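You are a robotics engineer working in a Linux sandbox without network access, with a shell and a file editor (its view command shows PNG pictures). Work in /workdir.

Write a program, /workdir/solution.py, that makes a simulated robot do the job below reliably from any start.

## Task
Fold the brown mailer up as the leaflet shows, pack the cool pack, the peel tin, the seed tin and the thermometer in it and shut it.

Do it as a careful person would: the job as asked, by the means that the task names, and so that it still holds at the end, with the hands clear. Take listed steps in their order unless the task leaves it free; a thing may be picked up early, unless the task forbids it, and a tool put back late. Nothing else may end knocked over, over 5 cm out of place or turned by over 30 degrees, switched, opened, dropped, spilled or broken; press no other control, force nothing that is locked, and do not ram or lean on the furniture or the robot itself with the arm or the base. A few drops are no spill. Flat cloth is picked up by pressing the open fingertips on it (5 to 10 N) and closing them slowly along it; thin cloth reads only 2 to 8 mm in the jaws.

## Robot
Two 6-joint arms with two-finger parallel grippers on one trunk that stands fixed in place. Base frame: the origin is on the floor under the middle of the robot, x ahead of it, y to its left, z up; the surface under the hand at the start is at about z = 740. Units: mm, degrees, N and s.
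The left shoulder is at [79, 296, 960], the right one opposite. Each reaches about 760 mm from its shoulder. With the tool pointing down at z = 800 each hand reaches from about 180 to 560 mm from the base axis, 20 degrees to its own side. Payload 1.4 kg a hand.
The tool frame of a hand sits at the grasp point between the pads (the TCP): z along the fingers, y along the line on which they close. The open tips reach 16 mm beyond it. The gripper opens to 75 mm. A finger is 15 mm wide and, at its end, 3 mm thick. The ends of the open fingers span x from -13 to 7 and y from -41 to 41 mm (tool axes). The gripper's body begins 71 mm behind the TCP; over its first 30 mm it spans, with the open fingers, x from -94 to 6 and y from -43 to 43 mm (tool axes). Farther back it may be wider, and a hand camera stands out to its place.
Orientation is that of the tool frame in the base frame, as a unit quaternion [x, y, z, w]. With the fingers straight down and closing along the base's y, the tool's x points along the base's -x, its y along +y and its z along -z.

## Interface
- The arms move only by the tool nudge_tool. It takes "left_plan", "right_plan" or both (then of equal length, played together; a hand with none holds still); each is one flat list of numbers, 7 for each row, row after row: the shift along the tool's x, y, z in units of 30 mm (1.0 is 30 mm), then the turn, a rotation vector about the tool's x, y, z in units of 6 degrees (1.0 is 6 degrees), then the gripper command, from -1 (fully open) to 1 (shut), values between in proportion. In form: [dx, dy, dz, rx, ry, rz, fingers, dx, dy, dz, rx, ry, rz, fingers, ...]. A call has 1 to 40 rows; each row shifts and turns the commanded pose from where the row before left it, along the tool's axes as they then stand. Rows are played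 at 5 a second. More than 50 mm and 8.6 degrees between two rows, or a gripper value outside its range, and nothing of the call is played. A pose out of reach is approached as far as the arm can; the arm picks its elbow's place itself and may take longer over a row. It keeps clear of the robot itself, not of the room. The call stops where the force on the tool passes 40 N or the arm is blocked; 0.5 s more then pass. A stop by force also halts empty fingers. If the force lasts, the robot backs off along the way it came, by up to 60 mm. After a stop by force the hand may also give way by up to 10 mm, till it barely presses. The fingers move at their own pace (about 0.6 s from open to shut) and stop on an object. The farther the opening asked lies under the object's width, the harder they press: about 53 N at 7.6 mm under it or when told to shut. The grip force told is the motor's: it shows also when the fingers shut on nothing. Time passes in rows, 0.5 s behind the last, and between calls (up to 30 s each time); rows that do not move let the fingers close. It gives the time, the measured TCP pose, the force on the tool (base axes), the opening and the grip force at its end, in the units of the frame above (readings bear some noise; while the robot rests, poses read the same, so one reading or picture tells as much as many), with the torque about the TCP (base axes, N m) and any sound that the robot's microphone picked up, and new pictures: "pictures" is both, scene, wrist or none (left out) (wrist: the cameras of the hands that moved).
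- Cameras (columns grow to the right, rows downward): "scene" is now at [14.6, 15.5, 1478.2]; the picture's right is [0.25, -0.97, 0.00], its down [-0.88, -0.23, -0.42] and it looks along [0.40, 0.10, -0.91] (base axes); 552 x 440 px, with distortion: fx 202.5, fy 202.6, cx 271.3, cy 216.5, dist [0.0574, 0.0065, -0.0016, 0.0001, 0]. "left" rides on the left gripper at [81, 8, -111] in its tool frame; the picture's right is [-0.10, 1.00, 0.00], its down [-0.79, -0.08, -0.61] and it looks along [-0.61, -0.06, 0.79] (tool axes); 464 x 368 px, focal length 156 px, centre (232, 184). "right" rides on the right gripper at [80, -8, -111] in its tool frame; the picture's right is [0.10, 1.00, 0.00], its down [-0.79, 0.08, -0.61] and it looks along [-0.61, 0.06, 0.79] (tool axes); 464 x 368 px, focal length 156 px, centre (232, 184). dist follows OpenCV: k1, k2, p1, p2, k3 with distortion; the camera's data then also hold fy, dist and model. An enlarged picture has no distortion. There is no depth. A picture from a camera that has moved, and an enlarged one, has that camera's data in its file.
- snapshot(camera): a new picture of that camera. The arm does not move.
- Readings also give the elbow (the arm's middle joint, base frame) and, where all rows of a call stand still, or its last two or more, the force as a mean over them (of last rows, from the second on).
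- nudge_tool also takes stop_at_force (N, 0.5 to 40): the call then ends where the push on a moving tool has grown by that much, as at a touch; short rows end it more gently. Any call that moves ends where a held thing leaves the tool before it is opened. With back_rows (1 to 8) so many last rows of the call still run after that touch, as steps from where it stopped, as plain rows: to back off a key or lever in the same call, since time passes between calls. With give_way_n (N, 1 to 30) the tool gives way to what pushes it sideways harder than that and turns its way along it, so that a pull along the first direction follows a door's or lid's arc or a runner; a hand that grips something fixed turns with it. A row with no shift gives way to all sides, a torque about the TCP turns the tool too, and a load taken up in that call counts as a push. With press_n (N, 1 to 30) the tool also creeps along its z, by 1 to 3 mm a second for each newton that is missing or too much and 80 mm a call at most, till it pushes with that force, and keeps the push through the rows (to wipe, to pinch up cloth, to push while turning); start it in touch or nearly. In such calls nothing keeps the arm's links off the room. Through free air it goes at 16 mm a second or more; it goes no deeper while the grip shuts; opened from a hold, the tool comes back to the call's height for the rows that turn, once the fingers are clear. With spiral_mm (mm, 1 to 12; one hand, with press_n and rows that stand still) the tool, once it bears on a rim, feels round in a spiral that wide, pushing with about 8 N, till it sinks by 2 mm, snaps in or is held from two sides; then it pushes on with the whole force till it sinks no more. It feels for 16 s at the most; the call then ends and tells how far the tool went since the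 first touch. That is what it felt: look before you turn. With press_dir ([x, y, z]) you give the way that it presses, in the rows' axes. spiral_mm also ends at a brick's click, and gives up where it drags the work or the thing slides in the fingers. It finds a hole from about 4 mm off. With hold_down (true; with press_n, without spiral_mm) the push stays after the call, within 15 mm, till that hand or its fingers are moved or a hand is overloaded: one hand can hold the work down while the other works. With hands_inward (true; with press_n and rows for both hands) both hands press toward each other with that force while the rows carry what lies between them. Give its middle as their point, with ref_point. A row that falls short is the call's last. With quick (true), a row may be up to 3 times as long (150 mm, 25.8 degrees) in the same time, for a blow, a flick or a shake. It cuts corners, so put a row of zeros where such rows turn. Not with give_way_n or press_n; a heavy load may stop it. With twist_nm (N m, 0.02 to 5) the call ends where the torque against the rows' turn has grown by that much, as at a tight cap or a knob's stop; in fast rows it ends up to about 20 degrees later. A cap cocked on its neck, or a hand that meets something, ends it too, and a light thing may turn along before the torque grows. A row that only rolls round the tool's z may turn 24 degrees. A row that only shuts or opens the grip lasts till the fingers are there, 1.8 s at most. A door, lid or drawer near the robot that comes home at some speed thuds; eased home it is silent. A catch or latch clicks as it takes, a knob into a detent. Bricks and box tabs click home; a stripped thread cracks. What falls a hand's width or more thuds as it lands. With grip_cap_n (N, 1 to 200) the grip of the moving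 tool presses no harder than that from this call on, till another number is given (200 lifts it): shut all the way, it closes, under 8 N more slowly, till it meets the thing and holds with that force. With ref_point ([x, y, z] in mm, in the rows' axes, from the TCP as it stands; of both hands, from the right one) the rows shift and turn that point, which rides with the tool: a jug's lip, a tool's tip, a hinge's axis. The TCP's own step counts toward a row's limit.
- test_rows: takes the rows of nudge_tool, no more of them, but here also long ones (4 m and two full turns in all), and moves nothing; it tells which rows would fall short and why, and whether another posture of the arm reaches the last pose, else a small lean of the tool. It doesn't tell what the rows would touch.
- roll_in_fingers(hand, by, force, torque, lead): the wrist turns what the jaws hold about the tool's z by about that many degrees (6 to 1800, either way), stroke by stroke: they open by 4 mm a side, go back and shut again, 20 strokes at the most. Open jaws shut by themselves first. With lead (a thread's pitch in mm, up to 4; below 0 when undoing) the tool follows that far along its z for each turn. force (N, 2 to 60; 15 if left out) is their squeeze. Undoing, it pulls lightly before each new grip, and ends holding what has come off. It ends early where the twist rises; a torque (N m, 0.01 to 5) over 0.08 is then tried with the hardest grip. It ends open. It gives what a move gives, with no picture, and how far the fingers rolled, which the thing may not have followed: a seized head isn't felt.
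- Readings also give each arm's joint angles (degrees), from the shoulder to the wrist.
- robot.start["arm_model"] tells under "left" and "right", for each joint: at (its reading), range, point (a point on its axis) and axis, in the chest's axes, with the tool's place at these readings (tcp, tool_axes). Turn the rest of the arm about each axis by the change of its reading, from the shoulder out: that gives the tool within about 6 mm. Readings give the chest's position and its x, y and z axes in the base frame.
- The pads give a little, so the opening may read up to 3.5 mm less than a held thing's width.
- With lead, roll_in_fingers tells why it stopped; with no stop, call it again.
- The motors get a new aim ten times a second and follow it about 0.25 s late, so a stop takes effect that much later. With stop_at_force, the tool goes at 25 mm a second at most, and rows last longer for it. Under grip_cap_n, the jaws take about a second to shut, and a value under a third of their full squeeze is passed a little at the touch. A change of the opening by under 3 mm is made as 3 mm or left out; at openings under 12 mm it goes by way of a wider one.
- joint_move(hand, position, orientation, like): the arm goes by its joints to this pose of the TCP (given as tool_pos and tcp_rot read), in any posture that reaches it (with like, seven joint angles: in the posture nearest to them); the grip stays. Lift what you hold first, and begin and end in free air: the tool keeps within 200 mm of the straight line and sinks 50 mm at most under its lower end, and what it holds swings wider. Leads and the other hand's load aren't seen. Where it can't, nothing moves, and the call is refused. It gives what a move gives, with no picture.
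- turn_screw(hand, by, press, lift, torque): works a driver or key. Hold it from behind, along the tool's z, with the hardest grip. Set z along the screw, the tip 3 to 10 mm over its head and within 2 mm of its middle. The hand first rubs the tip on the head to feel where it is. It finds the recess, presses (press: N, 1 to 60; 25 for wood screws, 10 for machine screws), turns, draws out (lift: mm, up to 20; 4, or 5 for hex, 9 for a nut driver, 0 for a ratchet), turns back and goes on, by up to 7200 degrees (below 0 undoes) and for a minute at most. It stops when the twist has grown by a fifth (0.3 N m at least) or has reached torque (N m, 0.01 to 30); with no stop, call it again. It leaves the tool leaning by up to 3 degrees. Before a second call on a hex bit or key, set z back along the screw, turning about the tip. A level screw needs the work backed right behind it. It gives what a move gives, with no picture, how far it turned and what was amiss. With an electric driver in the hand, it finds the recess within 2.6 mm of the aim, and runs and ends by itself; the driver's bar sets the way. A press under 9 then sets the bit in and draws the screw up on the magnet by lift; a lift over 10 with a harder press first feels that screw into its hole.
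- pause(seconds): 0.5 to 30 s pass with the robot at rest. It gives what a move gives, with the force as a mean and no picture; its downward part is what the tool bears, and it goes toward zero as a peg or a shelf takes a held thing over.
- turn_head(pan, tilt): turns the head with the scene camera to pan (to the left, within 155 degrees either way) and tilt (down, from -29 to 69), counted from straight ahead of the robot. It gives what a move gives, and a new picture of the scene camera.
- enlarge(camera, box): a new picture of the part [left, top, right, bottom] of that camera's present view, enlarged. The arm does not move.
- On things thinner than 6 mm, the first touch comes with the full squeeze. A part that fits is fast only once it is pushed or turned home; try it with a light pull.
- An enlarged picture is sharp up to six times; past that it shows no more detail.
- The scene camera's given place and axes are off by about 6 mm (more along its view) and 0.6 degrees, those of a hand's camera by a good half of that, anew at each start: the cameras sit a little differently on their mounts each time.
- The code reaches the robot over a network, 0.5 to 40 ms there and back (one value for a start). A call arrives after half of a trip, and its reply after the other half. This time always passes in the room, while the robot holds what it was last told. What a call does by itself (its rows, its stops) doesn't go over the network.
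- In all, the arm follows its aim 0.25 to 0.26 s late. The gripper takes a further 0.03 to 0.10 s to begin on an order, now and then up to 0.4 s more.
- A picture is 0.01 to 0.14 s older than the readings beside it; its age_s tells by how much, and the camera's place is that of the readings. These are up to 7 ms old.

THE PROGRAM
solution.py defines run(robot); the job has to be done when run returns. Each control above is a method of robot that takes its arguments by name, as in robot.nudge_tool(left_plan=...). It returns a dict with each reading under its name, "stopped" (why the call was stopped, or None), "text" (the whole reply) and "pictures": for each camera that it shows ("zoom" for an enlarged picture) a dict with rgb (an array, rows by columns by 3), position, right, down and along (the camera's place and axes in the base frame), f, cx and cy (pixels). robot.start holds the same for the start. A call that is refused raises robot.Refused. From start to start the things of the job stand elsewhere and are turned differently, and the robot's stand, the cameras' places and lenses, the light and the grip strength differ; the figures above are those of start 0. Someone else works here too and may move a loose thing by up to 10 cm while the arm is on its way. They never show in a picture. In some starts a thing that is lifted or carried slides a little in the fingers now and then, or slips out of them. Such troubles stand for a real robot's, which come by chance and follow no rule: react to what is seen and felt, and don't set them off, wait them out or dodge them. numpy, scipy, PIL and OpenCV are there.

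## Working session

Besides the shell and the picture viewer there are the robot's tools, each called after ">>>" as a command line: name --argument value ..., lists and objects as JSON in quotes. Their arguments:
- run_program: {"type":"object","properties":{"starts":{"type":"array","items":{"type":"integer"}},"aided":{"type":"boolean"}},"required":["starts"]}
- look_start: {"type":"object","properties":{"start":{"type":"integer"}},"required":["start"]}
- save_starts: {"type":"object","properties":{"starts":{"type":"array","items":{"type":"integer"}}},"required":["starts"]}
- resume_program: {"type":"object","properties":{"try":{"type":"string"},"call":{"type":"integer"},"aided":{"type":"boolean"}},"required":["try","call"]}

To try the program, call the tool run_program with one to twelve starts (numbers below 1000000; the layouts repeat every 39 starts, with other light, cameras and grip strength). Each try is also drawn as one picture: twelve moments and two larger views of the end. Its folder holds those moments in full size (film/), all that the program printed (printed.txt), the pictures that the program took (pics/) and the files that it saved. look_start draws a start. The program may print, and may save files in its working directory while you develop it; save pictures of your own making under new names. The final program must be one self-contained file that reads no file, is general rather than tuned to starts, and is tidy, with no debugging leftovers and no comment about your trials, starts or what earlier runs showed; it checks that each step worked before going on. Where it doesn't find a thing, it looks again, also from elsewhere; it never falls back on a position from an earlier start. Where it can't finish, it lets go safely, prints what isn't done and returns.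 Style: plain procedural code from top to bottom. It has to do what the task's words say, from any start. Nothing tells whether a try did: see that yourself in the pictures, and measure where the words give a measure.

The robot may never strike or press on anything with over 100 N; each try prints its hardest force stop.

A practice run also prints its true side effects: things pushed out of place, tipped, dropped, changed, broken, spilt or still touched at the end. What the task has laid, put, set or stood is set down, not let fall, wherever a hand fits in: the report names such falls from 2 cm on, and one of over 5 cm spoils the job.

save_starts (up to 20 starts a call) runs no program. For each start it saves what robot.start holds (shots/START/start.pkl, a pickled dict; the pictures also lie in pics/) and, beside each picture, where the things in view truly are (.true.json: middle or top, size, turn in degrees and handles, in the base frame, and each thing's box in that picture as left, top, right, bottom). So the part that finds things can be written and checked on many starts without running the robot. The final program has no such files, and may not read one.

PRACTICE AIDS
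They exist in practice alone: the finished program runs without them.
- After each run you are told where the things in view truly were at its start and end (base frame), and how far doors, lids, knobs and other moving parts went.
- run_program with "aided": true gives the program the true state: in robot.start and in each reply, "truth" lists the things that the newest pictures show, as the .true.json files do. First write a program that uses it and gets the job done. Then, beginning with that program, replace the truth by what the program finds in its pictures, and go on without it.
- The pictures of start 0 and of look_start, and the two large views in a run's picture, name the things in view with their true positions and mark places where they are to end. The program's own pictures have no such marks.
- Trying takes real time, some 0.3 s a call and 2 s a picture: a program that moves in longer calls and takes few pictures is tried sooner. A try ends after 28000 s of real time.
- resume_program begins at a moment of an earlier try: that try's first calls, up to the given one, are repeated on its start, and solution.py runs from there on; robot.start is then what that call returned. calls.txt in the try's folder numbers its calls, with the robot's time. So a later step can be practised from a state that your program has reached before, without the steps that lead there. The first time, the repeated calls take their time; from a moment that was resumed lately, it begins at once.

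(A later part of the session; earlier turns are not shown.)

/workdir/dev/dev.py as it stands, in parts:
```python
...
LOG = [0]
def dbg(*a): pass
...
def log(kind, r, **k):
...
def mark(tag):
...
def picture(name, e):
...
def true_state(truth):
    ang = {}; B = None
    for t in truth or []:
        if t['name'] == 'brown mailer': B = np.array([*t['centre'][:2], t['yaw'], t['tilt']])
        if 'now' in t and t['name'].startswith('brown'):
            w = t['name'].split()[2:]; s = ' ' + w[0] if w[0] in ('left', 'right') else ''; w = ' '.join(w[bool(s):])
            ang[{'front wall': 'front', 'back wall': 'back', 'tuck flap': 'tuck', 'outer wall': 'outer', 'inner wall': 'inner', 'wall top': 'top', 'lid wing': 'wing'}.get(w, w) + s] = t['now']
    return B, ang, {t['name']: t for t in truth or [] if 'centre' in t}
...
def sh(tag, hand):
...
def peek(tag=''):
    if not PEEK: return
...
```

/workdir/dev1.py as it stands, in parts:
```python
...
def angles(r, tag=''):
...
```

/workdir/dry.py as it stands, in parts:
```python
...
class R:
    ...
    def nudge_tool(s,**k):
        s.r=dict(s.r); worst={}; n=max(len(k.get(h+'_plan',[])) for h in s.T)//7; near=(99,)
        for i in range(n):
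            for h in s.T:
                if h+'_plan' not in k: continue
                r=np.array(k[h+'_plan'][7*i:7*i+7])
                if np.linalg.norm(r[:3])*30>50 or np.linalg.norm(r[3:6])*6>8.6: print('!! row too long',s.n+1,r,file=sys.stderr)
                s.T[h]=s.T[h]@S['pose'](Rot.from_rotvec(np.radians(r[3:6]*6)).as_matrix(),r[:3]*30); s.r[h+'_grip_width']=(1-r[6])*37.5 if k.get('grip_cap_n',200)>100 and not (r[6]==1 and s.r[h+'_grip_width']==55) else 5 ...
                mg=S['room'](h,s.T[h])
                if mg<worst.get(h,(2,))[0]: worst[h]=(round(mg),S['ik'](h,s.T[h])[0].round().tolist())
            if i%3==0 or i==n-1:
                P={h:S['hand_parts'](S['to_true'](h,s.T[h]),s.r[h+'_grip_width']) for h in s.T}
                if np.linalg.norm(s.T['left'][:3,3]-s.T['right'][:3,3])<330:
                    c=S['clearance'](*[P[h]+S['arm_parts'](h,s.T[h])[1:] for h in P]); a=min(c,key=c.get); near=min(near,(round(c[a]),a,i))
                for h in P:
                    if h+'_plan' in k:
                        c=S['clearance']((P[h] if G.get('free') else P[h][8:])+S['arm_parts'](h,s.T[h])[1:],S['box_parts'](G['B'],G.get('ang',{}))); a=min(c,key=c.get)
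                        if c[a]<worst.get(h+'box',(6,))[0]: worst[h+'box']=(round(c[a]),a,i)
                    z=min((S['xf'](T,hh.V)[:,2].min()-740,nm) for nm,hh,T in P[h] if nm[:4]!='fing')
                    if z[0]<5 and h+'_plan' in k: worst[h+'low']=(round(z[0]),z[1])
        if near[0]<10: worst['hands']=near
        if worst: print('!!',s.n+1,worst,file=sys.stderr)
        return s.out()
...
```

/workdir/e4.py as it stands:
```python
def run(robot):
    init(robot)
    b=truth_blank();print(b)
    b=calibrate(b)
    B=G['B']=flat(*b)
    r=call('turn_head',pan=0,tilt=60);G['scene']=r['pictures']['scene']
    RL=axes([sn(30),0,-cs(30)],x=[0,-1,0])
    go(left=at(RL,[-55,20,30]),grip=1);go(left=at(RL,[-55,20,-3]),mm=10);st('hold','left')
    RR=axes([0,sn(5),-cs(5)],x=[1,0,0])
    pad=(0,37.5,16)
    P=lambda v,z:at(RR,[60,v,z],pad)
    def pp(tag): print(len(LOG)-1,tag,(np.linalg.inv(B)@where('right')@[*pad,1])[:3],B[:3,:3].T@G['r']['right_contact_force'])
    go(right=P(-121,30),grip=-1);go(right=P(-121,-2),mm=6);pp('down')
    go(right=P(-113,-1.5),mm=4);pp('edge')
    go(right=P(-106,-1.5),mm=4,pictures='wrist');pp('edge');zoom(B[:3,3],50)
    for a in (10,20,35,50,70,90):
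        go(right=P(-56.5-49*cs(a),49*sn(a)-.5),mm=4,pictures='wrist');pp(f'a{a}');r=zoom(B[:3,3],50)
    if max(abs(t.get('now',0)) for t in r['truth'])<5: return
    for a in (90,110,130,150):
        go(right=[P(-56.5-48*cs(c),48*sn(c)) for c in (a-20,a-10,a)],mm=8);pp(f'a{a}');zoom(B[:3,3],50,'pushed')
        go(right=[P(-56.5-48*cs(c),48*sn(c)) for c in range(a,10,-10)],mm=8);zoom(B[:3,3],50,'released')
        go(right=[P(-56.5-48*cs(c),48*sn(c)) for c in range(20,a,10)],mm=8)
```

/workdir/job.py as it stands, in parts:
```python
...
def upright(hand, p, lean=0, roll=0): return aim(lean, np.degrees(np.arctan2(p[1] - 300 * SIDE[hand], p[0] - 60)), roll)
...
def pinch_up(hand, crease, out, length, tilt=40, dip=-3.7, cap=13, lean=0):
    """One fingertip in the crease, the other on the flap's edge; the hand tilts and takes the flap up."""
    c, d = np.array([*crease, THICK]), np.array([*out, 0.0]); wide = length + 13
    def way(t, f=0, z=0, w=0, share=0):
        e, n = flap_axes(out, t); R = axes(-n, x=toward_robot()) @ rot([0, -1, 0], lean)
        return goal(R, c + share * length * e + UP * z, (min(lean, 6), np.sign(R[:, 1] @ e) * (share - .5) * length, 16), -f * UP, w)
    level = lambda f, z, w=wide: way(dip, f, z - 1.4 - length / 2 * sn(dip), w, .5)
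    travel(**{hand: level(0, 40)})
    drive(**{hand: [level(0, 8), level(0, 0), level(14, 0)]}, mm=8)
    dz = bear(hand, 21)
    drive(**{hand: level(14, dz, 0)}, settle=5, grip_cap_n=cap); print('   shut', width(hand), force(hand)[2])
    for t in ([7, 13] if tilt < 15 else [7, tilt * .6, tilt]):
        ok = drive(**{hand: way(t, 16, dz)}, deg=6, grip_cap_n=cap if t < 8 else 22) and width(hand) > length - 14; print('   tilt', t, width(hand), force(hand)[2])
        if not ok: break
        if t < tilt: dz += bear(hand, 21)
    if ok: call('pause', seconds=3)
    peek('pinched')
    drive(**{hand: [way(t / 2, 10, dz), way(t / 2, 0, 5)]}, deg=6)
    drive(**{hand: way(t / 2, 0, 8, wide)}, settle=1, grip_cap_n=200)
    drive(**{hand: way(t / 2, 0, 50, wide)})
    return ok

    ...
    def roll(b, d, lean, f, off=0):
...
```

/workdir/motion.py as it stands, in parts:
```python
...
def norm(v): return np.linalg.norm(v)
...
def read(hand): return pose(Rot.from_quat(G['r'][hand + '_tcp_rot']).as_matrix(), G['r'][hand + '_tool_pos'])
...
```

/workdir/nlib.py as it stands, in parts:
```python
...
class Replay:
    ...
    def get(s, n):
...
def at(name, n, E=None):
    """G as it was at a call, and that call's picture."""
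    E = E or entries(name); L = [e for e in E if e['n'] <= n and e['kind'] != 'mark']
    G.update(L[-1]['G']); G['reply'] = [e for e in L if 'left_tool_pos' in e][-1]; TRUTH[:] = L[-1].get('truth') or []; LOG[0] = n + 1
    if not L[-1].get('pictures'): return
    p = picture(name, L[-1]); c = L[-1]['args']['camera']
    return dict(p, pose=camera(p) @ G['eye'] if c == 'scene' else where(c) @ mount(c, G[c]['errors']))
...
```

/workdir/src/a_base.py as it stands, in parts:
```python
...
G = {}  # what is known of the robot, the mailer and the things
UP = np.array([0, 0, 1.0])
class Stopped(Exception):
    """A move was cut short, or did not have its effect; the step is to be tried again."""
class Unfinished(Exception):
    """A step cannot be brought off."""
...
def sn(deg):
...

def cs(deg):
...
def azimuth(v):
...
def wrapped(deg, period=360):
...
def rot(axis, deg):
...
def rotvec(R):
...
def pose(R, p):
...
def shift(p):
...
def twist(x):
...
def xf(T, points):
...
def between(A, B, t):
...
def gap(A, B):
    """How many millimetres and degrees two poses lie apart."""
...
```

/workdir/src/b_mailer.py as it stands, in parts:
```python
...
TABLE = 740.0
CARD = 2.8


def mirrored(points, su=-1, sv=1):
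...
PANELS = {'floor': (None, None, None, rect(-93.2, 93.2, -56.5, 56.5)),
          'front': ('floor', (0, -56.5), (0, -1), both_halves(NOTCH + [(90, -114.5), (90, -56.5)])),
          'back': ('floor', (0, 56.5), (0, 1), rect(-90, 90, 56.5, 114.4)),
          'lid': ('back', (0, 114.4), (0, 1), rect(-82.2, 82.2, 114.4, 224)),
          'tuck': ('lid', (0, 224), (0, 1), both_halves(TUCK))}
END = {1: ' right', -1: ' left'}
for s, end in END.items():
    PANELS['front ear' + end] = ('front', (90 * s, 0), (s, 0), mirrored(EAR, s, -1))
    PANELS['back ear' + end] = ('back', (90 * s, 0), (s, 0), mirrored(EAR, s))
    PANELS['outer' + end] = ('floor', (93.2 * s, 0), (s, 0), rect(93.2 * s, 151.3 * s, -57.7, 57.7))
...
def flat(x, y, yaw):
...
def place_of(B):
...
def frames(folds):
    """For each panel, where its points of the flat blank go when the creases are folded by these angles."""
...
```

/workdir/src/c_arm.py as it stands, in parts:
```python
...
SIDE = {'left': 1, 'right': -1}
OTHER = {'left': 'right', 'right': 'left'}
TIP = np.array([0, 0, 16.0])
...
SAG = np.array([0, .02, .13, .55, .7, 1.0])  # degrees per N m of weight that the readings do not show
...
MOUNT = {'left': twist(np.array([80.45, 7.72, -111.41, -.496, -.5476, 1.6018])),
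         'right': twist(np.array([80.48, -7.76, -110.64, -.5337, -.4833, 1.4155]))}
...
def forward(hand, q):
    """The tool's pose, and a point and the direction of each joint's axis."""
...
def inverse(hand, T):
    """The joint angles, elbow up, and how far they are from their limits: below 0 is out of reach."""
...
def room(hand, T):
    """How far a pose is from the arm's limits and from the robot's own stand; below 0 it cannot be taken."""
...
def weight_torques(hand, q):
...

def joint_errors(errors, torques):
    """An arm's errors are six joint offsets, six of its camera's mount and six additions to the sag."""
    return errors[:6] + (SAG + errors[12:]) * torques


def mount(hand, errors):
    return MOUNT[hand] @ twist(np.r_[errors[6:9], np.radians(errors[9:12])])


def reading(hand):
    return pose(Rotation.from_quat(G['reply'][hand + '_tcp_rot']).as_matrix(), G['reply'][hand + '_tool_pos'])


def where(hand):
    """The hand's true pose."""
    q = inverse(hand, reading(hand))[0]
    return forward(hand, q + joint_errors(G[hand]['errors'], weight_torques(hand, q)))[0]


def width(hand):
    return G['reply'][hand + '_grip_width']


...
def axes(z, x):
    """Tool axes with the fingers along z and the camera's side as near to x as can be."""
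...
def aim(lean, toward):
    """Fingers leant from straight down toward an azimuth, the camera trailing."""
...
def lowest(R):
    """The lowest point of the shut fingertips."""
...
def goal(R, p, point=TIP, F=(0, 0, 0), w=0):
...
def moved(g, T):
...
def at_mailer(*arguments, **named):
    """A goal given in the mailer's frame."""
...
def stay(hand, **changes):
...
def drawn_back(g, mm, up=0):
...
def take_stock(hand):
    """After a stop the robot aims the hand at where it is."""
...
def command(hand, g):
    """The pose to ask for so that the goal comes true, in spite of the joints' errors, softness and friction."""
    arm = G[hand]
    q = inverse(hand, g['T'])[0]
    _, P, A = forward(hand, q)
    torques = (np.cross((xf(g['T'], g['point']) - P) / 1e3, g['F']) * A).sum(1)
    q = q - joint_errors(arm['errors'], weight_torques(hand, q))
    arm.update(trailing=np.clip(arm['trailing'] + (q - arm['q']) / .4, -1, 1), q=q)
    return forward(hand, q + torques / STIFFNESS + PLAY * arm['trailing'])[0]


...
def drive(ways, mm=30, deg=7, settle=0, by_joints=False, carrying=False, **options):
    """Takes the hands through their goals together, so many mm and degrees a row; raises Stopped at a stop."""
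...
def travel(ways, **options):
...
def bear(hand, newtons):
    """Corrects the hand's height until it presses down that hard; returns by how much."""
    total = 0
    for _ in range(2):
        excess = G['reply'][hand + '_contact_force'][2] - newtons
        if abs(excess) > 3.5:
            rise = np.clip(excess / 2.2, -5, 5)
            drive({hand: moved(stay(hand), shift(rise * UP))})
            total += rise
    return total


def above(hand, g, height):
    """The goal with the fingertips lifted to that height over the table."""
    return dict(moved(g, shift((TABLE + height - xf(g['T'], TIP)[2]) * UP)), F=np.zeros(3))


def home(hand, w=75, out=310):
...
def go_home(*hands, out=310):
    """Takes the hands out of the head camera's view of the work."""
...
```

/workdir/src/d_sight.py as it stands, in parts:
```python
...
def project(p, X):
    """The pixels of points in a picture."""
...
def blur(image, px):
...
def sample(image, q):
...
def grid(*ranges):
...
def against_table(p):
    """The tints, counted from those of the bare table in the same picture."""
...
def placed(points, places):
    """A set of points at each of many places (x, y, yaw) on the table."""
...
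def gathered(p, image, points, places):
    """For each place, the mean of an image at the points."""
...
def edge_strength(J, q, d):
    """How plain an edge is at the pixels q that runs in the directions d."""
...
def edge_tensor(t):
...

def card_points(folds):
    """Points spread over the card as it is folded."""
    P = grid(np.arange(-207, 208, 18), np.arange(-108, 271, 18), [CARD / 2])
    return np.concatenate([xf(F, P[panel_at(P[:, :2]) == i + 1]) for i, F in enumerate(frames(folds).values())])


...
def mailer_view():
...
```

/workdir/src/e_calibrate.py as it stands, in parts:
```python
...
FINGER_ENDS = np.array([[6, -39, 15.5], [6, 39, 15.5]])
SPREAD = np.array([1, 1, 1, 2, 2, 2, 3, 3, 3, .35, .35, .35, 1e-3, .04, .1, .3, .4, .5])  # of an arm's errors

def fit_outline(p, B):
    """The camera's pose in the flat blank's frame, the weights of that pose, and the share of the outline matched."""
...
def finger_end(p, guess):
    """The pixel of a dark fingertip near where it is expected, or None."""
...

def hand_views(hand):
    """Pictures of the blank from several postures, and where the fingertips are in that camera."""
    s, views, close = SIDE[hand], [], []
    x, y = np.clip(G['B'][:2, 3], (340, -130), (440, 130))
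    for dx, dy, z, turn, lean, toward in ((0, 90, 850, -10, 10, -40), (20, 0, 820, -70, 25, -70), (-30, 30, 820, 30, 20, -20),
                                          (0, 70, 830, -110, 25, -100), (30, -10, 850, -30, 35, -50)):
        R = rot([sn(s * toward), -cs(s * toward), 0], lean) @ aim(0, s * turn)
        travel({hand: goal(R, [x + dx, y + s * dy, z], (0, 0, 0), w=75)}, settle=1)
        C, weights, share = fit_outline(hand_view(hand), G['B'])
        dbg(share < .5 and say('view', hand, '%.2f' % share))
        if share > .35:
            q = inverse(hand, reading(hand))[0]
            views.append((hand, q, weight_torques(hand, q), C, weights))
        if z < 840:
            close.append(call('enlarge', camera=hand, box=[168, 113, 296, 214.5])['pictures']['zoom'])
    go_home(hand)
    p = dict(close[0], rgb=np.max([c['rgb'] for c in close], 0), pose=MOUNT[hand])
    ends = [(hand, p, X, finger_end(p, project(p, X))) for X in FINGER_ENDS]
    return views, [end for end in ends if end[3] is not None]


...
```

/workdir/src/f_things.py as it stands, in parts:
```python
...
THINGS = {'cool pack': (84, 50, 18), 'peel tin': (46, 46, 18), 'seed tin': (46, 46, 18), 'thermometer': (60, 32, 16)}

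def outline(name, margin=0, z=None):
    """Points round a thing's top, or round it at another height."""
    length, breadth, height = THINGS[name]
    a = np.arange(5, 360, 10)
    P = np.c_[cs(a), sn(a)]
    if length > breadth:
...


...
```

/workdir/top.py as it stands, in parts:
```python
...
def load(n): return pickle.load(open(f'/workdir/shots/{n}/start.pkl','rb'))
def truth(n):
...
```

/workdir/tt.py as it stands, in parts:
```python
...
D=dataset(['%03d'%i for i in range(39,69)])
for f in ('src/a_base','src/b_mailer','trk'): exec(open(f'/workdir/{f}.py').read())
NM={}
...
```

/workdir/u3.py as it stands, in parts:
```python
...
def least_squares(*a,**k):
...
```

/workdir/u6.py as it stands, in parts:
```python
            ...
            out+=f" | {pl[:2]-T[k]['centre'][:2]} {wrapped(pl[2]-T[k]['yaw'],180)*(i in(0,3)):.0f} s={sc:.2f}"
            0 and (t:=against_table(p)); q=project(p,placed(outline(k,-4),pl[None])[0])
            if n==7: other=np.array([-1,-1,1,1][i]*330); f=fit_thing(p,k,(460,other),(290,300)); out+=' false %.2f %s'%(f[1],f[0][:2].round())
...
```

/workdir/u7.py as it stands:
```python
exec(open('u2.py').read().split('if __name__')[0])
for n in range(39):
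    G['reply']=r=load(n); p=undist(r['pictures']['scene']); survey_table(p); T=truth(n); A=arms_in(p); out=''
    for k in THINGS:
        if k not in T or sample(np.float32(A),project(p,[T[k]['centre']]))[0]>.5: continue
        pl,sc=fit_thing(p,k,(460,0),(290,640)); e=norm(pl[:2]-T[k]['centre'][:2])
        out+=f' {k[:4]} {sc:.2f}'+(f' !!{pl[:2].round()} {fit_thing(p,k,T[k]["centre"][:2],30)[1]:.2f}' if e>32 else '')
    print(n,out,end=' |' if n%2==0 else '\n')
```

```bash
cd /workdir; python3 - <<'EOF'
s=open('/workdir/src/f_things.py').read()
a=s.index('def outline')
s=s[:a]+'''def outline(name, margin, z):
    """Points round a thing at a height, by so many millimetres outside it."""
    length, breadth, _ = THINGS[name]
    P = np.c_[cs(np.arange(5, 360, 10)), sn(np.arange(5, 360, 10))]
    if length > breadth:
        P /= (P ** 10).sum(1)[:, None] ** .1
    return np.c_[P * [length / 2 + margin, breadth / 2 + margin], np.full(len(P), z)]


def likeness(name, t, J, px):
    """How much each pixel looks like the thing (blue, orange, gold, or colourless print), and how unlike what is round it."""
    warm, red = t[..., 1], t[..., 1] / 2 - t[..., 2]
    if name == 'peel tin':
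        xx, xy, yy = (blur(j, px) for j in J)
        crossing = np.sqrt(np.maximum(xx + yy - np.hypot(xx - yy, 2 * xy), 0))
        coloured, dark = np.clip((abs(warm) - .15) / .12, 0, 1), np.clip((-blur(t[..., 0], px) - .45) / .25, 0, 1)
        busy = np.clip(np.sqrt(J[0] + J[2]) / .04 - .4, 0, 1.5)
        return np.tanh(crossing / .05) - 2 * coloured - 2 * dark, busy * (1 - blur(coloured, 1))
    orange = np.clip((red - .33) / .12, 0, 1)
    like = {'cool pack': np.clip((-warm - .25) / .2, 0, 1), 'thermometer': orange,
            'seed tin': np.clip((warm - .55) / .15, 0, 1) * (1 - 2 * orange)}[name]
    return like, like.clip(0)


def fit_thing(p, name, middle, reach, z=0):
    """The place (x, y, yaw) near the middle that looks most like the thing standing at that height, and its score."""
    t, (length, breadth, height) = against_table(p), THINGS[name]
    J, px = edge_tensor(t), p['f'] / norm(p['pose'][:3, 3] - [*middle, TABLE])
    like, unlike = likeness(name, t, J, 4 * px)
    inside = np.concatenate([outline(name, margin, z + height)[::step] for margin, step in ((-3, 2), (-8, 3), (-14, 4))])
    around = outline(name, 16, z + 9)[::2]

    def rough(places):
        return gathered(p, like, inside, places) - gathered(p, unlike, around, places)

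    def score(places):
        top, foot = (project(p, placed(outline(name, 0, z + h), places)) for h in (height - 1, 1))
        along = np.roll(top, 1, 1) - np.roll(top, -1, 1)
        out = along @ [[0, 1], [-1, 0]] / (norm(along, axis=2, keepdims=True) + 1e-6)
        out *= np.sign(((top - top.mean(1, keepdims=True)) * out).sum(2, keepdims=True)) * (1 + 1.5 * px)
        limb = np.where(((foot - top) * out).sum(2, keepdims=True) > 0, foot, top)
        if name == 'peel tin':
            return rough(places) + np.tanh(edge_strength(J, top, along) / .05).mean(1)
        return rough(places) + (sample(like, limb - out) - sample(unlike, limb + out)).mean(1)

    places = grid(*(np.arange(m - r, m + r + 1, 6) for m, r in zip(middle, np.broadcast_to(reach, 2))), [0])
    turns = np.arange(0, 180, 20) if length > breadth else [0]
    places = (places[np.argsort(rough(places))[-300:], None] + np.outer(turns, UP)).reshape(-1, 3)
    for step in 2.5, 1, .4:
        near = np.arange(-3, 4) * step
        places = places[score(places).argmax()] + grid(near, near, 2 * near if length > breadth else [0])
    scores = score(places)
    return places[scores.argmax()], scores.max()
'''
open('/workdir/src/f_things.py','w').write(s)
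s=open('/workdir/u6.py').read()
s=s.replace("; q=project(p,placed(outline(k,-4),pl[None])[0])","")
open('/workdir/u6.py','w').write(s)
EOF
python3 u6.py; python3 u7.py
```

```text
6 cool pack | [-12.7  -3.4] -1 s=1.87 false 0.00 [ 722. -624.] | [-17.4  -5.4] 0 s=1.72 | [-17.5  16.5] 2 s=1.73
6 peel tin | [-7.6 -7. ] 0 s=1.41 false 0.56 [499. -91.] | [-7.1 -1.9] 0 s=1.60 | [-19.9  12.1] 0 s=1.59
6 seed tin | [-7.9  3.5] -0 s=1.18 false 0.11 [750. 139.] | [-6.1  3.5] -0 s=1.54 | [5.1 9.5] -0 s=1.20
6 thermometer | [-12.1   1.9] 2 s=1.45 false 0.00 [716. 498.] | [-11.    1.6] -0 s=1.73 | [ 0.6 17.5] 2 s=1.60
14 cool pack | [ 1.9 17.1] 0 s=1.95 false 0.00 [ 722. -624.] | [ 0.5 17.5] 1 s=1.73 | [-3.8  5.1] 1 s=1.68
14 peel tin | [ 1.4 22.7] -0 s=1.39 false 0.69 [ 562. -222.] | [-0.1 20. ] -0 s=1.81 | [-1.9  6.8] -0 s=1.66
14 seed tin | [1.6 8. ] -0 s=1.00 false 0.11 [190. 270.] | [3.4 8. ] -0 s=1.53 | [3.  1.6] -0 s=1.35
14 thermometer | [ 3.9 12.9] 3 s=1.68 false 0.00 [722.  36.] | [ 4.9 13. ] -2 s=1.70 | [3.5 2.6] 2 s=1.66
22 cool pack | [-15.6  -0.5] 0 s=1.95 false 0.00 [ 722. -624.] | [-14.4  -1. ] 1 s=1.68 | [-11.    5.9] 1 s=1.54
22 peel tin | [-14.5  -6. ] 0 s=1.44 false 0.77 [ 737. -226.] | [-13.9  -1.9] 0 s=1.60 | [-10.4  -0.9] 0 s=1.55
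22 seed tin | [-9.9 -5. ] -0 s=1.03 false 0.11 [312.  30.] | [-7.1 -5. ] -0 s=1.60 | [-3.3 -1.1] -0 s=1.17
22 thermometer | [-7.5 -5.5] -1 s=1.43 false 0.00 [722.  36.] | [-6.9 -4. ] 0 s=1.73 | [-3.  -0.5] -2 s=1.57
0  cool 1.98 peel 1.32 seed 0.26 !![ 352. -173.] 0.20 ther 1.44 |1  cool 1.93 ther 0.64
2  cool 1.79 peel 1.35 ther 1.30 |3  cool 1.94 peel 0.50 !![293. 216.] 0.12 seed 0.77
4  cool 1.44 peel 1.40 seed 0.66 !![636.  75.] 0.59 |5  cool 1.74 peel 1.54 seed 0.78
6  cool 1.43 seed 1.05 |7  cool 1.81 peel 1.34 seed 0.78 ther 1.35
8  cool 1.99 seed 1.09 ther 1.69 |9  cool 1.88 peel 0.80 !![ 332. -157.] 0.63 ther 1.33
10  cool 1.88 peel 1.28 seed 0.62 |11  cool 1.88 ther 1.36
12  cool 1.93 ther 1.71 |13  cool 1.88 peel 1.37 seed 0.87 ther 1.23
14  cool 1.94 peel 1.47 seed 0.70 ther 1.41 |15  peel 1.33 seed 0.40 ther 1.19
16  cool 1.84 peel 1.39 seed 0.87 |17  cool 1.80 seed 0.54 !![ 569. -371.] 0.53 ther 1.27
18  cool 1.89 peel 1.37 seed 0.59 ther 1.35 |19  cool 1.31 peel 1.61 ther 1.48
20  cool 1.97 ther 1.33 |21  cool 1.69 ther 1.50
22  cool 1.97 peel 1.45 ther 0.98 |23  cool 1.91 peel 1.46 ther 1.44
24  cool 1.86 peel 1.31 seed 0.50 ther 1.67 |25  cool 1.83 peel 1.29 seed 0.63
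26  cool 1.89 peel 1.50 seed 0.66 |27  cool 1.77 peel 1.57 seed 0.82 ther 1.27
28  cool 1.79 peel 1.52 seed 0.87 ther 1.44 |29  peel 1.03 !![ 324. -410.] 1.14 seed 0.46 !![ 294. -369.] 0.46
30  cool 0.44 peel 1.43 seed 0.43 !![ 272. -261.] 0.43 |31  cool 1.96 peel 1.37 seed 0.29 ther 0.34
32  cool 1.82 peel 1.50 seed 0.64 ther 1.46 |33  cool 1.90 seed 0.56 ther 1.37
34  cool 1.99 peel 1.26 seed 0.49 ther 1.37 |35  cool 1.94 seed 0.61 ther 1.15
36  peel 1.13 ther 1.43 |37  cool 1.95 peel 1.55 seed 0.56
38  cool 1.96 peel 1.60 seed 0.62 ther 1.54 |
```

```bash
cd /workdir; python3 - <<'EOF'
s=open('src/c_arm.py').read()
s=s.replace('''def joint_errors(errors, torques):
    """An arm's errors are six joint offsets, six of its camera's mount and six additions to the sag."""
    return errors[:6] + (SAG + errors[12:]) * torques
''','''def joint_errors(errors, torques):
    """An arm's errors: six joint offsets, six of its camera's mount, six additions to the sag, three of its shoulder."""
    return errors[:6] + (SAG + errors[12:18]) * torques


def true_pose(hand, errors, q, torques):
    return shift(errors[18:]) @ forward(hand, q + joint_errors(errors, torques))[0]
''')
s=s.replace("    return forward(hand, q + joint_errors(G[hand]['errors'], weight_torques(hand, q)))[0]\n","    return true_pose(hand, G[hand]['errors'], q, weight_torques(hand, q))\n")
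s=s.replace("""    q = inverse(hand, g['T'])[0]
    _, P, A""","""    q = inverse(hand, shift(-arm['errors'][18:]) @ g['T'])[0]
    _, P, A""")
s+='''

def withdraw():
    """After a mishap: lets go, and draws the hands back and up and home."""
    for back, up in (60, 15), (20, 70), (0, 120):
        try:
            low = [h for h in SIDE if gap(stay(h)['T'], home(h)['T'])[0] > 60]
            for h in low:
                drive({h: stay(h, F=np.zeros(3), w=max(width(h) + 12, stay(h)['w']) if width(h) > 1 else 0)}, grip_cap_n=200)
            for h in low:
                g = drawn_back(stay(h), back, up)
                drive({h: [g, above(g, max(150, xf(g['T'], TIP)[2] - TABLE))]})
            return go_home()
        except Stopped:
            continue
    raise Unfinished('the hands are caught')
'''
s=s.replace("def above(hand, g, height):","def above(g, height):")
open('src/c_arm.py','w').write(s)

s=open('src/e_calibrate.py').read()
s=s.replace("SPREAD = np.array([1, 1, 1, 2, 2, 2, 3, 3, 3, .35, .35, .35, 1e-3, .04, .1, .3, .4, .5])  # of an arm's errors",
"""ARM_SPREAD = np.array([1, 1, 1, 2, 2, 2, 3, 3, 3, .35, .35, .35, 1e-3, .04, .1, .3, .4, .5, 4, 4, 1])
EYE_SPREAD = np.array([6, 6, 10, .01, .01, .01])
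# postures for the left hand's views: offset from the blank, height, turn of the hand, its lean, and where to
FIRST_VIEWS = [(0, 90, 850, -10, 10, -40), (20, 0, 820, -70, 25, -70), (-30, 30, 820, 30, 20, -20), (30, -10, 850, -30, 35, -50)]
SECOND_VIEWS = [(0, 130, 825, 0, 55, -90), (0, 70, 830, -110, 25, -100), (0, -20, 820, 0, 8, 0), (-10, 60, 820, 0, 35, -60)]""")
a=s.index('def hand_views')
s=s[:a]+'''def hand_views(hand, postures):
    """The hand camera's poses over the blank in several postures, and where the fingertips are in its picture."""
    s, views, close = SIDE[hand], [], []
    x, y = np.clip(xf(G['B'], MIDDLE)[:2], (350, -130), (440, 130))
    for dx, dy, z, turn, lean, toward in postures:
        R = rot([sn(s * toward), -cs(s * toward), 0], lean) @ aim(0, s * turn)
        travel({hand: goal(R, [x + dx, y + s * dy, z], (0, 0, 0), w=75)}, settle=1)
        C, weights, share = fit_outline(hand_view(hand), G['B'])
        dbg(share < .5 and say('view', hand, '%.2f' % share))
        if share > .4:
            q = inverse(hand, reading(hand))[0]
            views.append((hand, (q, weight_torques(hand, q)), C, weights))
        if z < 840:
            close.append(call('enlarge', camera=hand, box=[168, 113, 296, 214.5])['pictures']['zoom'])
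    go_home(hand)
    p = dict(close[0], rgb=np.max([c['rgb'] for c in close], 0), pose=MOUNT[hand])
    ends = [(hand, p, X, finger_end(p, project(p, X))) for X in FINGER_ENDS]
    return views, [end for end in ends if end[3] is not None]


def calibrate(postures):
    """Adds a round of views of the blank, and finds the errors of the arms and the head camera from all rounds."""
    (views, ends), (more_views, more_ends) = hand_views('left', postures), hand_views('right', postures)
    if look()[0] > 5 or min(len(views), len(more_views)) < 2:
        raise Stopped('the blank did not lie still')
    p = mailer_view()
    G['rounds'].append((place_of(G['B']), views + more_views + [('head', camera(p), *fit_outline(p, G['B'])[:2])]))
    G['ends'] += ends + more_ends

    def unpack(x):
        blanks = [flat(*place + 20 * change) for (place, _), change in zip(G['rounds'], x[48:].reshape(-1, 3))]
        return {'left': x[:21] * ARM_SPREAD, 'right': x[21:42] * ARM_SPREAD}, twist(x[42:48] * EYE_SPREAD), blanks

    def misfit(x):
        (errors, eye, blanks), rest = unpack(x), [x]
        for B, (_, seen) in zip(blanks, G['rounds']):
            for by, read, C, weights in seen:
                T = read @ eye if by == 'head' else true_pose(by, errors[by], *read) @ mount(by, errors[by])
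                E = inv(B @ C) @ T
                rest.append(weights @ np.r_[E[:3, 3], rotvec(E[:3, :3])])
        for hand, close, X, pixel in G['ends']:
            rest.append((project(dict(close, pose=mount(hand, errors[hand])), X) - pixel) * 450 / close['f'])
        return np.concatenate(rest)

    best = least_squares(misfit, np.zeros(48 + 3 * len(G['rounds'])), loss='soft_l1', f_scale=2.5, max_nfev=15)
    errors, G['eye'], (*_, G['B']) = unpack(best.x)
    for hand in SIDE:
        G[hand]['errors'] = errors[hand]
    dbg(say('calibrated', len(views + more_views), len(G['ends']), 'cost %.0f' % best.cost, 'eye', G['eye'][:3, 3], np.degrees(rotvec(G['eye'][:3, :3])), errors['left'][:6], errors['right'][:6]))
'''
s=s.replace("""    ends = [(hand, p, X, finger_end(p, project(p, X))) for X in FINGER_ENDS]""","""    ends = [(hand, dict(p, rgb=None), X, finger_end(p, project(p, X))) for X in FINGER_ENDS]""")
open('src/e_calibrate.py','w').write(s)
s=open('src/b_mailer.py').read()
s=s.replace("CARD = 2.8\n","CARD = 2.8\nMIDDLE = np.array([0, 60, CARD])  # of the flat blank\n")
open('src/b_mailer.py','w').write(s)
s=open('src/d_sight.py').read()
s=s.replace('''def card_points(folds):
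    """Points spread over the card as it is folded."""
    P = grid(np.arange(-207, 208, 18), np.arange(-108, 271, 18), [CARD / 2])''','''def card_points(folds, step=18):
    """Points spread over the card as it is folded."""
    P = grid(np.arange(-207, 208, step), np.arange(-108, 271, step), [CARD / 2])''')
open('src/d_sight.py','w').write(s)
EOF
cat >> src/f_things.py <<'EOF'


def in_mailer(place):
    return (abs(xf(inv(G['B']), [*place[:2], TABLE])[:2]) < (86, 56)).all()


def rest_height(name, place):
    """How high over the table a thing stands at a place: on the mailer's floor, or on what is packed there."""
    below = [p[3] + THINGS[other][2] for other, p in G['things'].items()
             if other in G['packed'] and other != name and norm(p[:2] - place[:2]) < 30]
    return max(below, default=CARD * in_mailer(place))


def find(name):
    """Finds a thing where it was last, or else anywhere on the table, with the hands out of the way."""
    for out in None, 480, 310, 560:
        place = G['things'].get(name)
        if out:
            go_home(out=out)
            place = fit_thing(overview(), name, (460, 0), (290, 620))[0]
        if place is not None:
            z = rest_height(name, place)
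            place, score = fit_thing(zoom([*place[:2], TABLE + z], 150), name, place[:2], 50, z)
            dbg(score < 1.2 and say(name, 'score %.2f' % score))
            if score > 1:
                G['things'][name] = np.r_[place, z]
                dbg(report_item(name))
                return
    raise Unfinished(f'the {name} is not to be found')


# ---------------------------------------------------------------- moving the things

def jaws(place, toward, lean, w, lift=0):
    """The hand astride a thing that stands at a place (x, y, yaw, height), or so much higher."""
    return goal(aim(lean, toward), [*place[:2], TABLE + place[3] + 12.5 + lift], (-2, 0, 9), w=w)


def obstacles(name):
    """Points on the raised parts of the mailer and on the other things."""
    card = xf(G['B'], card_points(G['folds'], 9))
    things = [placed(outline(other, margin, p[3] + THINGS[other][2]), p[None, :3])[0]
              for other, p in G['things'].items() if other != name for margin in (0, -10)]
    return np.concatenate([card[card[:, 2] > TABLE + 8]] + things)


def clearance(g, points):
    """How near the fingers and the gripper's body come to the points."""
    x, y, z = xf(inv(g['T']), points).T
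    back, thick = (np.interp(-z, [-16, 0, 20, 33, 56], sizes) for sizes in ([6, 15, 38, 50, 92], [3, 5.5, 10, 16, 28]))
    fingers = np.max([x - 6.5, -back - x, abs(y) - g['w'] / 2 - thick, g['w'] / 2 - abs(y), z - 16], 0)
    body = np.max([x - np.where(z < -96, 97, 6.5), -94 - x, abs(y) - 50, z + 56], 0)
    return min(fingers.min(), body.min())


def choose_grip(name, target, leans):
    """The hand, the way that it points and its lean that best take a thing and set it down at the target."""
    (length, breadth, _), place, points = THINGS[name], G['things'][name], obstacles(name)
    if length > breadth:
        towards = [(place[2] + turn + off, off) for turn in (0, 180) for off in (0, -12, 12, -25, 25, -35, 35)]
    else:
        towards = [(toward, 0) for toward in range(0, 360, 15)]
    grips = []
    for hand in SIDE:
        for lean in leans:
            there = min(room(hand, jaws(target, target[2], lean, 0, lift)['T']) for lift in (0, 80))
            for toward, off in towards:
                g = jaws(place, toward, lean, min(75, breadth + 28 + abs(off)))
                reach = min(there, room(hand, g['T']), room(hand, shift(40 * UP) @ g['T']))
                if reach > 2.5:
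                    tight = min(clearance(g, points), 12)
                    worth = min(reach, 14) + 1.5 * tight - abs(off) / 3 - abs(lean - 25) / 10 + (SIDE[hand] * place[1] > 0) * 5
                    grips += [(worth, hand, toward, off, lean, g['w'])] * (tight > 0)
    return max(grips)[1:] if grips else None


def carry_over(hand, start, end, w=0):
    """Carries low over the table, and higher only across the mailer's walls."""
    way = []
    for t in np.linspace(0, 1, 13):
        p = (1 - t) * xf(start['T'], start['point']) + t * xf(end['T'], end['point'])
        qa, qb = (inverse(hand, g['T'])[0] for g in (start, end))
        R = forward(hand, qa + min(1, 1.6 * t) * (qb - qa))[0][:3, :3]
        walls = G['folds'].get('front', 0) > 30
        p[2] = TABLE + np.interp(norm(p[:2] - G['B'][:2, 3]), [170, 240], [100 if walls else 48, 48])
        way.append(goal(R, p, start['point'], w=w))
    drive({hand: way}, 40, 7.5, carrying=True)


def set_down(hand, name, g):
    drive({hand: [moved(g, shift(18 * UP)), moved(g, shift(-1.5 * UP))]}, 10, settle=1, carrying=True)
    dbg(sh('down', hand))
    drive({hand: dict(g, w=THINGS[name][1] + 9)}, settle=2, grip_cap_n=200)
    drive({hand: [drawn_back(stay(hand), 10, 18), above(drawn_back(stay(hand), 25), 110)]}, 20)


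def move_thing(name, target, leans):
    """Takes a thing to the target (x, y, yaw, height); tells whether there was a grip for that."""
    grip = choose_grip(name, target, leans)
    dbg(say('grip', name, grip))
    if not grip:
        return False
    (hand, toward, off, lean, w), place, breadth = grip, G['things'][name], THINGS[name][1]
    travel({hand: [above(stay(hand, w=w), 150), jaws(place, toward, lean, w, 75)]}, settle=1)
    seen, score = fit_thing(hand_view(hand), name, place[:2], 60, place[3])
    dbg(say('near', seen - place[:3], '%.2f' % score))
    if score < .8 or norm(seen[:2] - place[:2]) > 25:
        raise Stopped('the thing is no longer there')
    place = G['things'][name] = np.r_[seen, place[3]]
    if THINGS[name][0] > breadth:
        toward += wrapped(seen[2] + off - toward, 180)
    drive({hand: [jaws(place, toward, lean, w, lift) for lift in (25, 0)]}, 15)
    drive({hand: stay(hand, w=0)}, settle=5, grip_cap_n=30)
    dbg(sh('holds', hand))
    if not breadth - 6 < width(hand) < breadth + 5:
        raise Stopped('a bad grip')
    start, end = stay(hand), jaws(target, target[2], lean, 0)
    try:
        carry_over(hand, start, end)
        call('pause', seconds=.5)
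        held = xf(where(hand), start['point']) - (TABLE + 12.5) * UP
        seen, score = fit_thing(hand_view(hand), name, held[:2], 15, held[2])
        slid = (seen[:2] - held[:2]) @ [cs(target[2]), sn(target[2])] * (score > .6)
        dbg(say('in hand', seen[:2] - held[:2], '%.2f' % score, width(hand)))
        if width(hand) < breadth - 8:
            raise Stopped('the thing has slipped out')
        G['things'][name] = target
        set_down(hand, name, moved(end, shift([-slid * cs(target[2]), -slid * sn(target[2]), 0])))
    except Stopped:
        if width(hand) > breadth - 8 and stay(hand)['w'] == 0:
            G['things'][name] = place
            carry_over(hand, stay(hand), start)
            set_down(hand, name, start)
        raise
    return True


def park(name, keep_clear):
    """Sets a thing down at its side of the table, away from the others and from the points to be kept clear."""
    s = np.sign(G['things'][name][1])
    spots = grid(np.arange(max(G['edge'] + 60, 330), 600, 15), s * np.arange(390, 501, 15))
    others = np.array([p[:2] for other, p in G['things'].items() if other != name])
    free = np.minimum(norm(spots[:, None] - others, axis=2).min(1) - 110, norm(spots[:, None] - keep_clear, axis=2).min(1) - 85)
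    spots = spots[np.argsort(norm(spots - (420, 400 * s), axis=1) - 10 * free.clip(None, 5))]
    if not any(move_thing(name, np.r_[spot, 0, 0], range(-30, 51, 10)) for spot in spots[:12:3]):
        raise Unfinished(f'the {name} is out of reach')


def pack(name, u, base=None):
    """Packs a thing on the floor of the mailer, or on another thing."""
    spot = G['things'][base][:2] if base else xf(G['B'], [u, 4, 0])[:2]
    if not move_thing(name, np.r_[spot, place_of(G['B'])[2] + 90, rest_height(name, spot)], range(20, 41, 5)):
        park(name, G['B'][None, :2, 3])
EOF
cat > src/g_blank.py <<'EOF'
# ---------------------------------------------------------------- sliding the flat blank

SPOTS = np.array([(s * u, v, CARD) for s in (1, -1) for u, v in
                  ((190, 33), (190, -33), (122, 0), (118, -85), (50, -90), (118, 85), (108, 180), (50, 170), (45, 250))])


def on_the_way(A, B, t):
    return between(A @ shift(MIDDLE), B @ shift(MIDDLE), t) @ shift(-MIDDLE)


def standing(hand, p):
    """Fingers about upright at a point of the table."""
    out = p[:2] - [60, 300 * SIDE[hand]]
    return aim(np.clip((norm(out) - 480) / 5, 0, 25), azimuth(out))


def pressing_spots(B):
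    """Two spots far apart on the blank that the hands can press, over the table, all the way to B."""
    paths = np.array([xf(on_the_way(G['B'], B, t), SPOTS) for t in (0, .5, 1)])
    ease = {h: [min(min(room(h, goal(standing(h, p), p)['T']), (p[0] - G['edge'] - 15) / 2) for p in path)
                for path in paths.transpose(1, 0, 2)] for h in SIDE}
    pairs = []
    for i, k in grid(range(len(SPOTS)), range(len(SPOTS))):
        apart, across = norm(SPOTS[i] - SPOTS[k]), (paths[:, i, 1] - paths[:, k, 1]).min()
        least = min(ease['left'][i], ease['right'][k], (across - 120) / 8)
        if apart > 255 and least > 3:
            pairs.append((min(least, 10) + apart / 15 - norm((SPOTS[i] + SPOTS[k]) / 2 - MIDDLE) / 12, i, k))
    return pairs and dict(zip(SIDE, SPOTS[list(max(pairs)[1:])]))


def slide(target):
    """Draws the blank toward the target with two fingertips, as far as one stroke goes."""
    A, turn = G['B'], wrapped(place_of(target)[2] - place_of(G['B'])[2])
    far = xf(A, MIDDLE)[0] > xf(target, MIDDLE)[0] + 50  # turned there, it might sweep what stands behind it
    for most, share in (15 if far else 58, 1), (40, 1), (25, 1), (12, 1), (12, .5), (0, .3):
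        middle = xf(A, MIDDLE) + share * 1.1 * (xf(target, MIDDLE) - xf(A, MIDDLE))
        B = pose(rot(UP, np.clip(turn + np.clip(turn, -8, 8), -most, most)) @ A[:3, :3], middle) @ shift(-MIDDLE)
        spots = pressing_spots(B)
        if spots:
            break
    else:
        raise Unfinished('the blank is out of reach')
    dbg(say('slide', place_of(B), spots))
    rise = dict.fromkeys(SIDE, 0)

    def press(hand, t, z=0, force=0, pull=0):
        p, ahead = (xf(on_the_way(A, B, k), spots[hand]) for k in (t, t + .01))
        R = standing(hand, p)
        return goal(R, p + (z + rise[hand]) * UP, lowest(R), force * (pull * (ahead - p) / (norm(ahead - p) + .05) - UP))

    travel({h: press(h, 0, 35) for h in SIDE})
    drive({h: [press(h, 0, 7), press(h, 0), press(h, 0, 0, 7)] for h in SIDE}, 10)
    for h in SIDE:
        rise[h] += bear(h, 10)
    drive({h: [press(h, t, 0, 7, 1) for t in np.linspace(0, 1, 6)] for h in SIDE}, 20)
    drive({h: [press(h, 1, 3), press(h, 1, 50)] for h in SIDE}, 15)
    G['B'] = on_the_way(A, B, .85)


def lies_at(target, mm, deg):
    return (gap(G['B'] @ shift(MIDDLE / 2), target @ shift(MIDDLE / 2)) < (mm, deg)).all()


# ---------------------------------------------------------------- the front and back walls

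def near_side():
    """The axis of the mailer that points at the robot."""
    return np.round(G['B'][:3, :3].T @ [-1, 0, 0] / 1.4)


def pinch_up(hand, flap, along, length, tilt=40, lean=0):
    """One fingertip in the crease, the other at the flap's edge; the hand tilts and takes the flap up."""
    out = np.array([*PANELS[flap][2], 0])
    crease = np.r_[PANELS[flap][1], CARD] + along * near_side()
    dip, wide = G['dips'].get(flap, -3.7), length + 13

    def way(angle, force=0, z=0, w=0, share=0):
        e = cs(angle) * out + sn(angle) * UP
        R = axes(sn(angle) * out - cs(angle) * UP, near_side()) @ rot([0, -1, 0], lean)
        point = (min(lean, 6), np.sign(R[:, 1] @ e) * (share - .5) * length, 16)
        return at_mailer(R, crease + share * length * e + z * UP, point, -force * UP, w)

    def level(force, z, w=wide):
        return way(dip, force, z - 1.4 - length / 2 * sn(dip), w, .5)

    travel({hand: level(0, 40)})
    drive({hand: [level(0, 8), level(0, 0), level(14, 0)]}, 8)
    rise = bear(hand, 21)
    drive({hand: level(14, rise, 0)}, settle=5, grip_cap_n=13)
    dbg(sh('pinch %.1f' % dip, hand))
    first, angle = width(hand), 0
    for next_angle in 7, .6 * tilt, tilt:
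        if width(hand) > length - 14:
            angle = next_angle
            drive({hand: way(angle, 16, rise)}, deg=6, grip_cap_n=13 if angle < 8 else 22)
            rise += bear(hand, 21) if angle < tilt else 0
    dbg(say('tilted', angle, width(hand)))
    if width(hand) > length - 14:
        call('pause', seconds=3)
        G['folds'][flap] = 19
    G['dips'][flap] = dip + (2 if first < length - 5 else -1.5)
    drive({hand: [way(angle / 2, 10, rise), way(angle / 2, 0, 5)]}, deg=6)
    drive({hand: way(angle / 2, 0, 8, wide)}, settle=1, grip_cap_n=200)
    drive({hand: way(angle / 2, 0, 60, wide)})


def hold(hand, R, spot, force=22, over=110):
    """Presses the mailer's floor down with the shut fingertips, coming in at that height."""
    def press(z, newtons=0):
        return at_mailer(R, [*spot, CARD + z], lowest(R), -newtons * UP)

    travel({hand: [above(stay(hand, w=0), max(over, 150)), press(over)]})
    drive({hand: [press(40), press(10)]}, 25)
    drive({hand: [press(0), press(0, force - 6)]}, 5)
    bear(hand, force)


def let_go(hand, back=0, up=110):
    drive({hand: [drawn_back(stay(hand), 0, 4), drawn_back(stay(hand), back, up)]}, 25)


def poke(wall, r, z, lean, F=(0, 0)):
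    """Shut fingers that point in over a wall's crease, their tip r outside it and z over the table."""
    out = np.array([*PANELS[wall][2], 0])
    crease = np.r_[PANELS[wall][1], 0] - (22 if wall == 'back' else 0) * near_side()
    R = axes(-sn(lean) * out - cs(lean) * UP, near_side())
    return at_mailer(R, crease + r * out + z * UP, (0, -3 * np.sign(R[:, 1] @ out), 16), F[0] * out + F[1] * UP)


def behind(wall, angle, r, lean, force=0):
    """The fingertips on the outside of a wall that is folded by that angle."""
    return poke(wall, r * cs(angle) + 1.4 * sn(angle), 1.4 + r * sn(angle) - 1.4 * cs(angle), lean,
                (-force * sn(angle), force * cs(angle)))


def overfold(hand, wall, angles, leans, holder=None):
    """Pushes a wall far past upright and holds it there until the crease has set, so that it springs back upright."""
    def way(angle, force, r=0):
        return behind(wall, angle, r or 50 - angle / 25, np.interp(angle, angles, leans), force)

    drive({hand: [way(a, 1 + a / 25) for a in np.linspace(angles[0], 136, 9)] + [way(146, 26 if holder else 20)]}, 10)
    if holder:
        let_go(holder, 70, 20)
        drive({hand: way(150, 30)})
    call('pause', seconds=8)
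    dbg(peek('peak'))
    drive({hand: [way(*a) for a in ((135, 5, 43), (120, 3, 41), (100, 1, 39), (80, 0, 38), (70, 0, 38))]}, 15)
    drive({hand: drawn_back(stay(hand), 40, 20)})
    G['folds'][wall] = 85


def raise_back(hand):
    """Gets under the raised tuck flap, lifts the lid to start the back wall's crease, and then folds that wall."""
    hold(OTHER[hand], axes([0, sn(20), -cs(20)], near_side()), (-45 * near_side()[0], -15))
    travel({hand: poke('back', 250, 50, 57)})
    if G['folds'].get('back', 0) < 28:
        drive({hand: [poke('back', *a) for a in ((234, 10, 57), (202, 10, 57), (198, 25, 68))]}, 10)
        drive({hand: [behind('back', a, r, 80) for a, r in ((16, 198), (33, 198), (52, 198), (35, 195), (33, 150), (32, 110))]}, 20)
        drive({hand: [behind('back', a, 105 + a / 6, 80, 2) for a in (45, 60, 70, 80)]}, 20)
        dbg(peek('up'))
        drive({hand: [behind('back', a, 112, 80) for a in (60, 40)]}, 25)
    drive({hand: poke('back', 90, 24, 68)}, 25)
    drive({hand: poke('back', 43, 22, 68)}, 12)
    overfold(hand, 'back', [35, 50, 80, 146], [68, 76, 76, 45], OTHER[hand])
    G['folds']['lid'] = -25
    drive({hand: poke('back', 200, 70, 57)})


def raise_front(hand):
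    travel({hand: poke('front', 85, 50, 50)})
    hold(OTHER[hand], axes([0, sn(7), -cs(7)], near_side()) @ rot([0, -1, 0], 12), (0, 12), over=260)
    drive({hand: [poke('front', 70, 10, 50), poke('front', 46, 10, 50)]}, 10)
    overfold(hand, 'front', [20, 50, 140], [50, 60, 60])
    let_go(OTHER[hand], up=260)
    travel({OTHER[hand]: above(home(OTHER[hand], 0), 260)})


def draw_round(hand, target):
    """Takes the front wall between the fingers and draws the mailer over the table to the target."""
    A = G['B']
    R = axes(-UP, [-SIDE[hand], 0, 0]) @ rot([0, -1, 0], 18)

    def grip(t, z, w):
        return moved(goal(R, [0, -57, z], w=w), on_the_way(A, target, t))

    travel({hand: [above(stay(hand), 260), grip(0, 260, 45)]})
    drive({hand: grip(0, 85, 45)})
    drive({hand: grip(0, 25, 45)}, 20)
    drive({hand: grip(0, 25, 0)}, settle=3)
    if not 1 < width(hand) < 6:
        raise Stopped('the wall is not in the fingers')
    drive({hand: [grip(t, 27, 0) for t in np.linspace(0, 1, 8)]}, 20, 5, settle=1)
    G['B'] = target
    drive({hand: [grip(1, 25, 0), grip(1, 25, 45)]}, settle=2)
    drive({hand: grip(1, 120, 45)})
EOF
cat > src/h_sides.py <<'EOF'
# ---------------------------------------------------------------- the ears and the side walls
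# From here on the front wall faces the robot; s is 1 for the right side and -1 for the left.

HAND = {1: 'right', -1: 'left'}
FRONT = np.array([0, -1, 0])


def hold_floor(s):
    """The other hand holds the mailer down for work on side s."""
    hold(HAND[-s], rot([0, 1, 0], -10 * s) @ axes([0, sn(22), -cs(22)], FRONT), (-30 * s, -12), 20)


def from_side(s, lean, yaw):
    """Fingers that point in from side s, turned by yaw toward the back."""
    return axes([-s * sn(lean) * cs(yaw), sn(lean) * sn(yaw), -cs(lean)], FRONT)


def fold_ear(s, wall):
    hand, e, W = HAND[s], PANELS[wall][2][1], frames(G['folds'])[wall]
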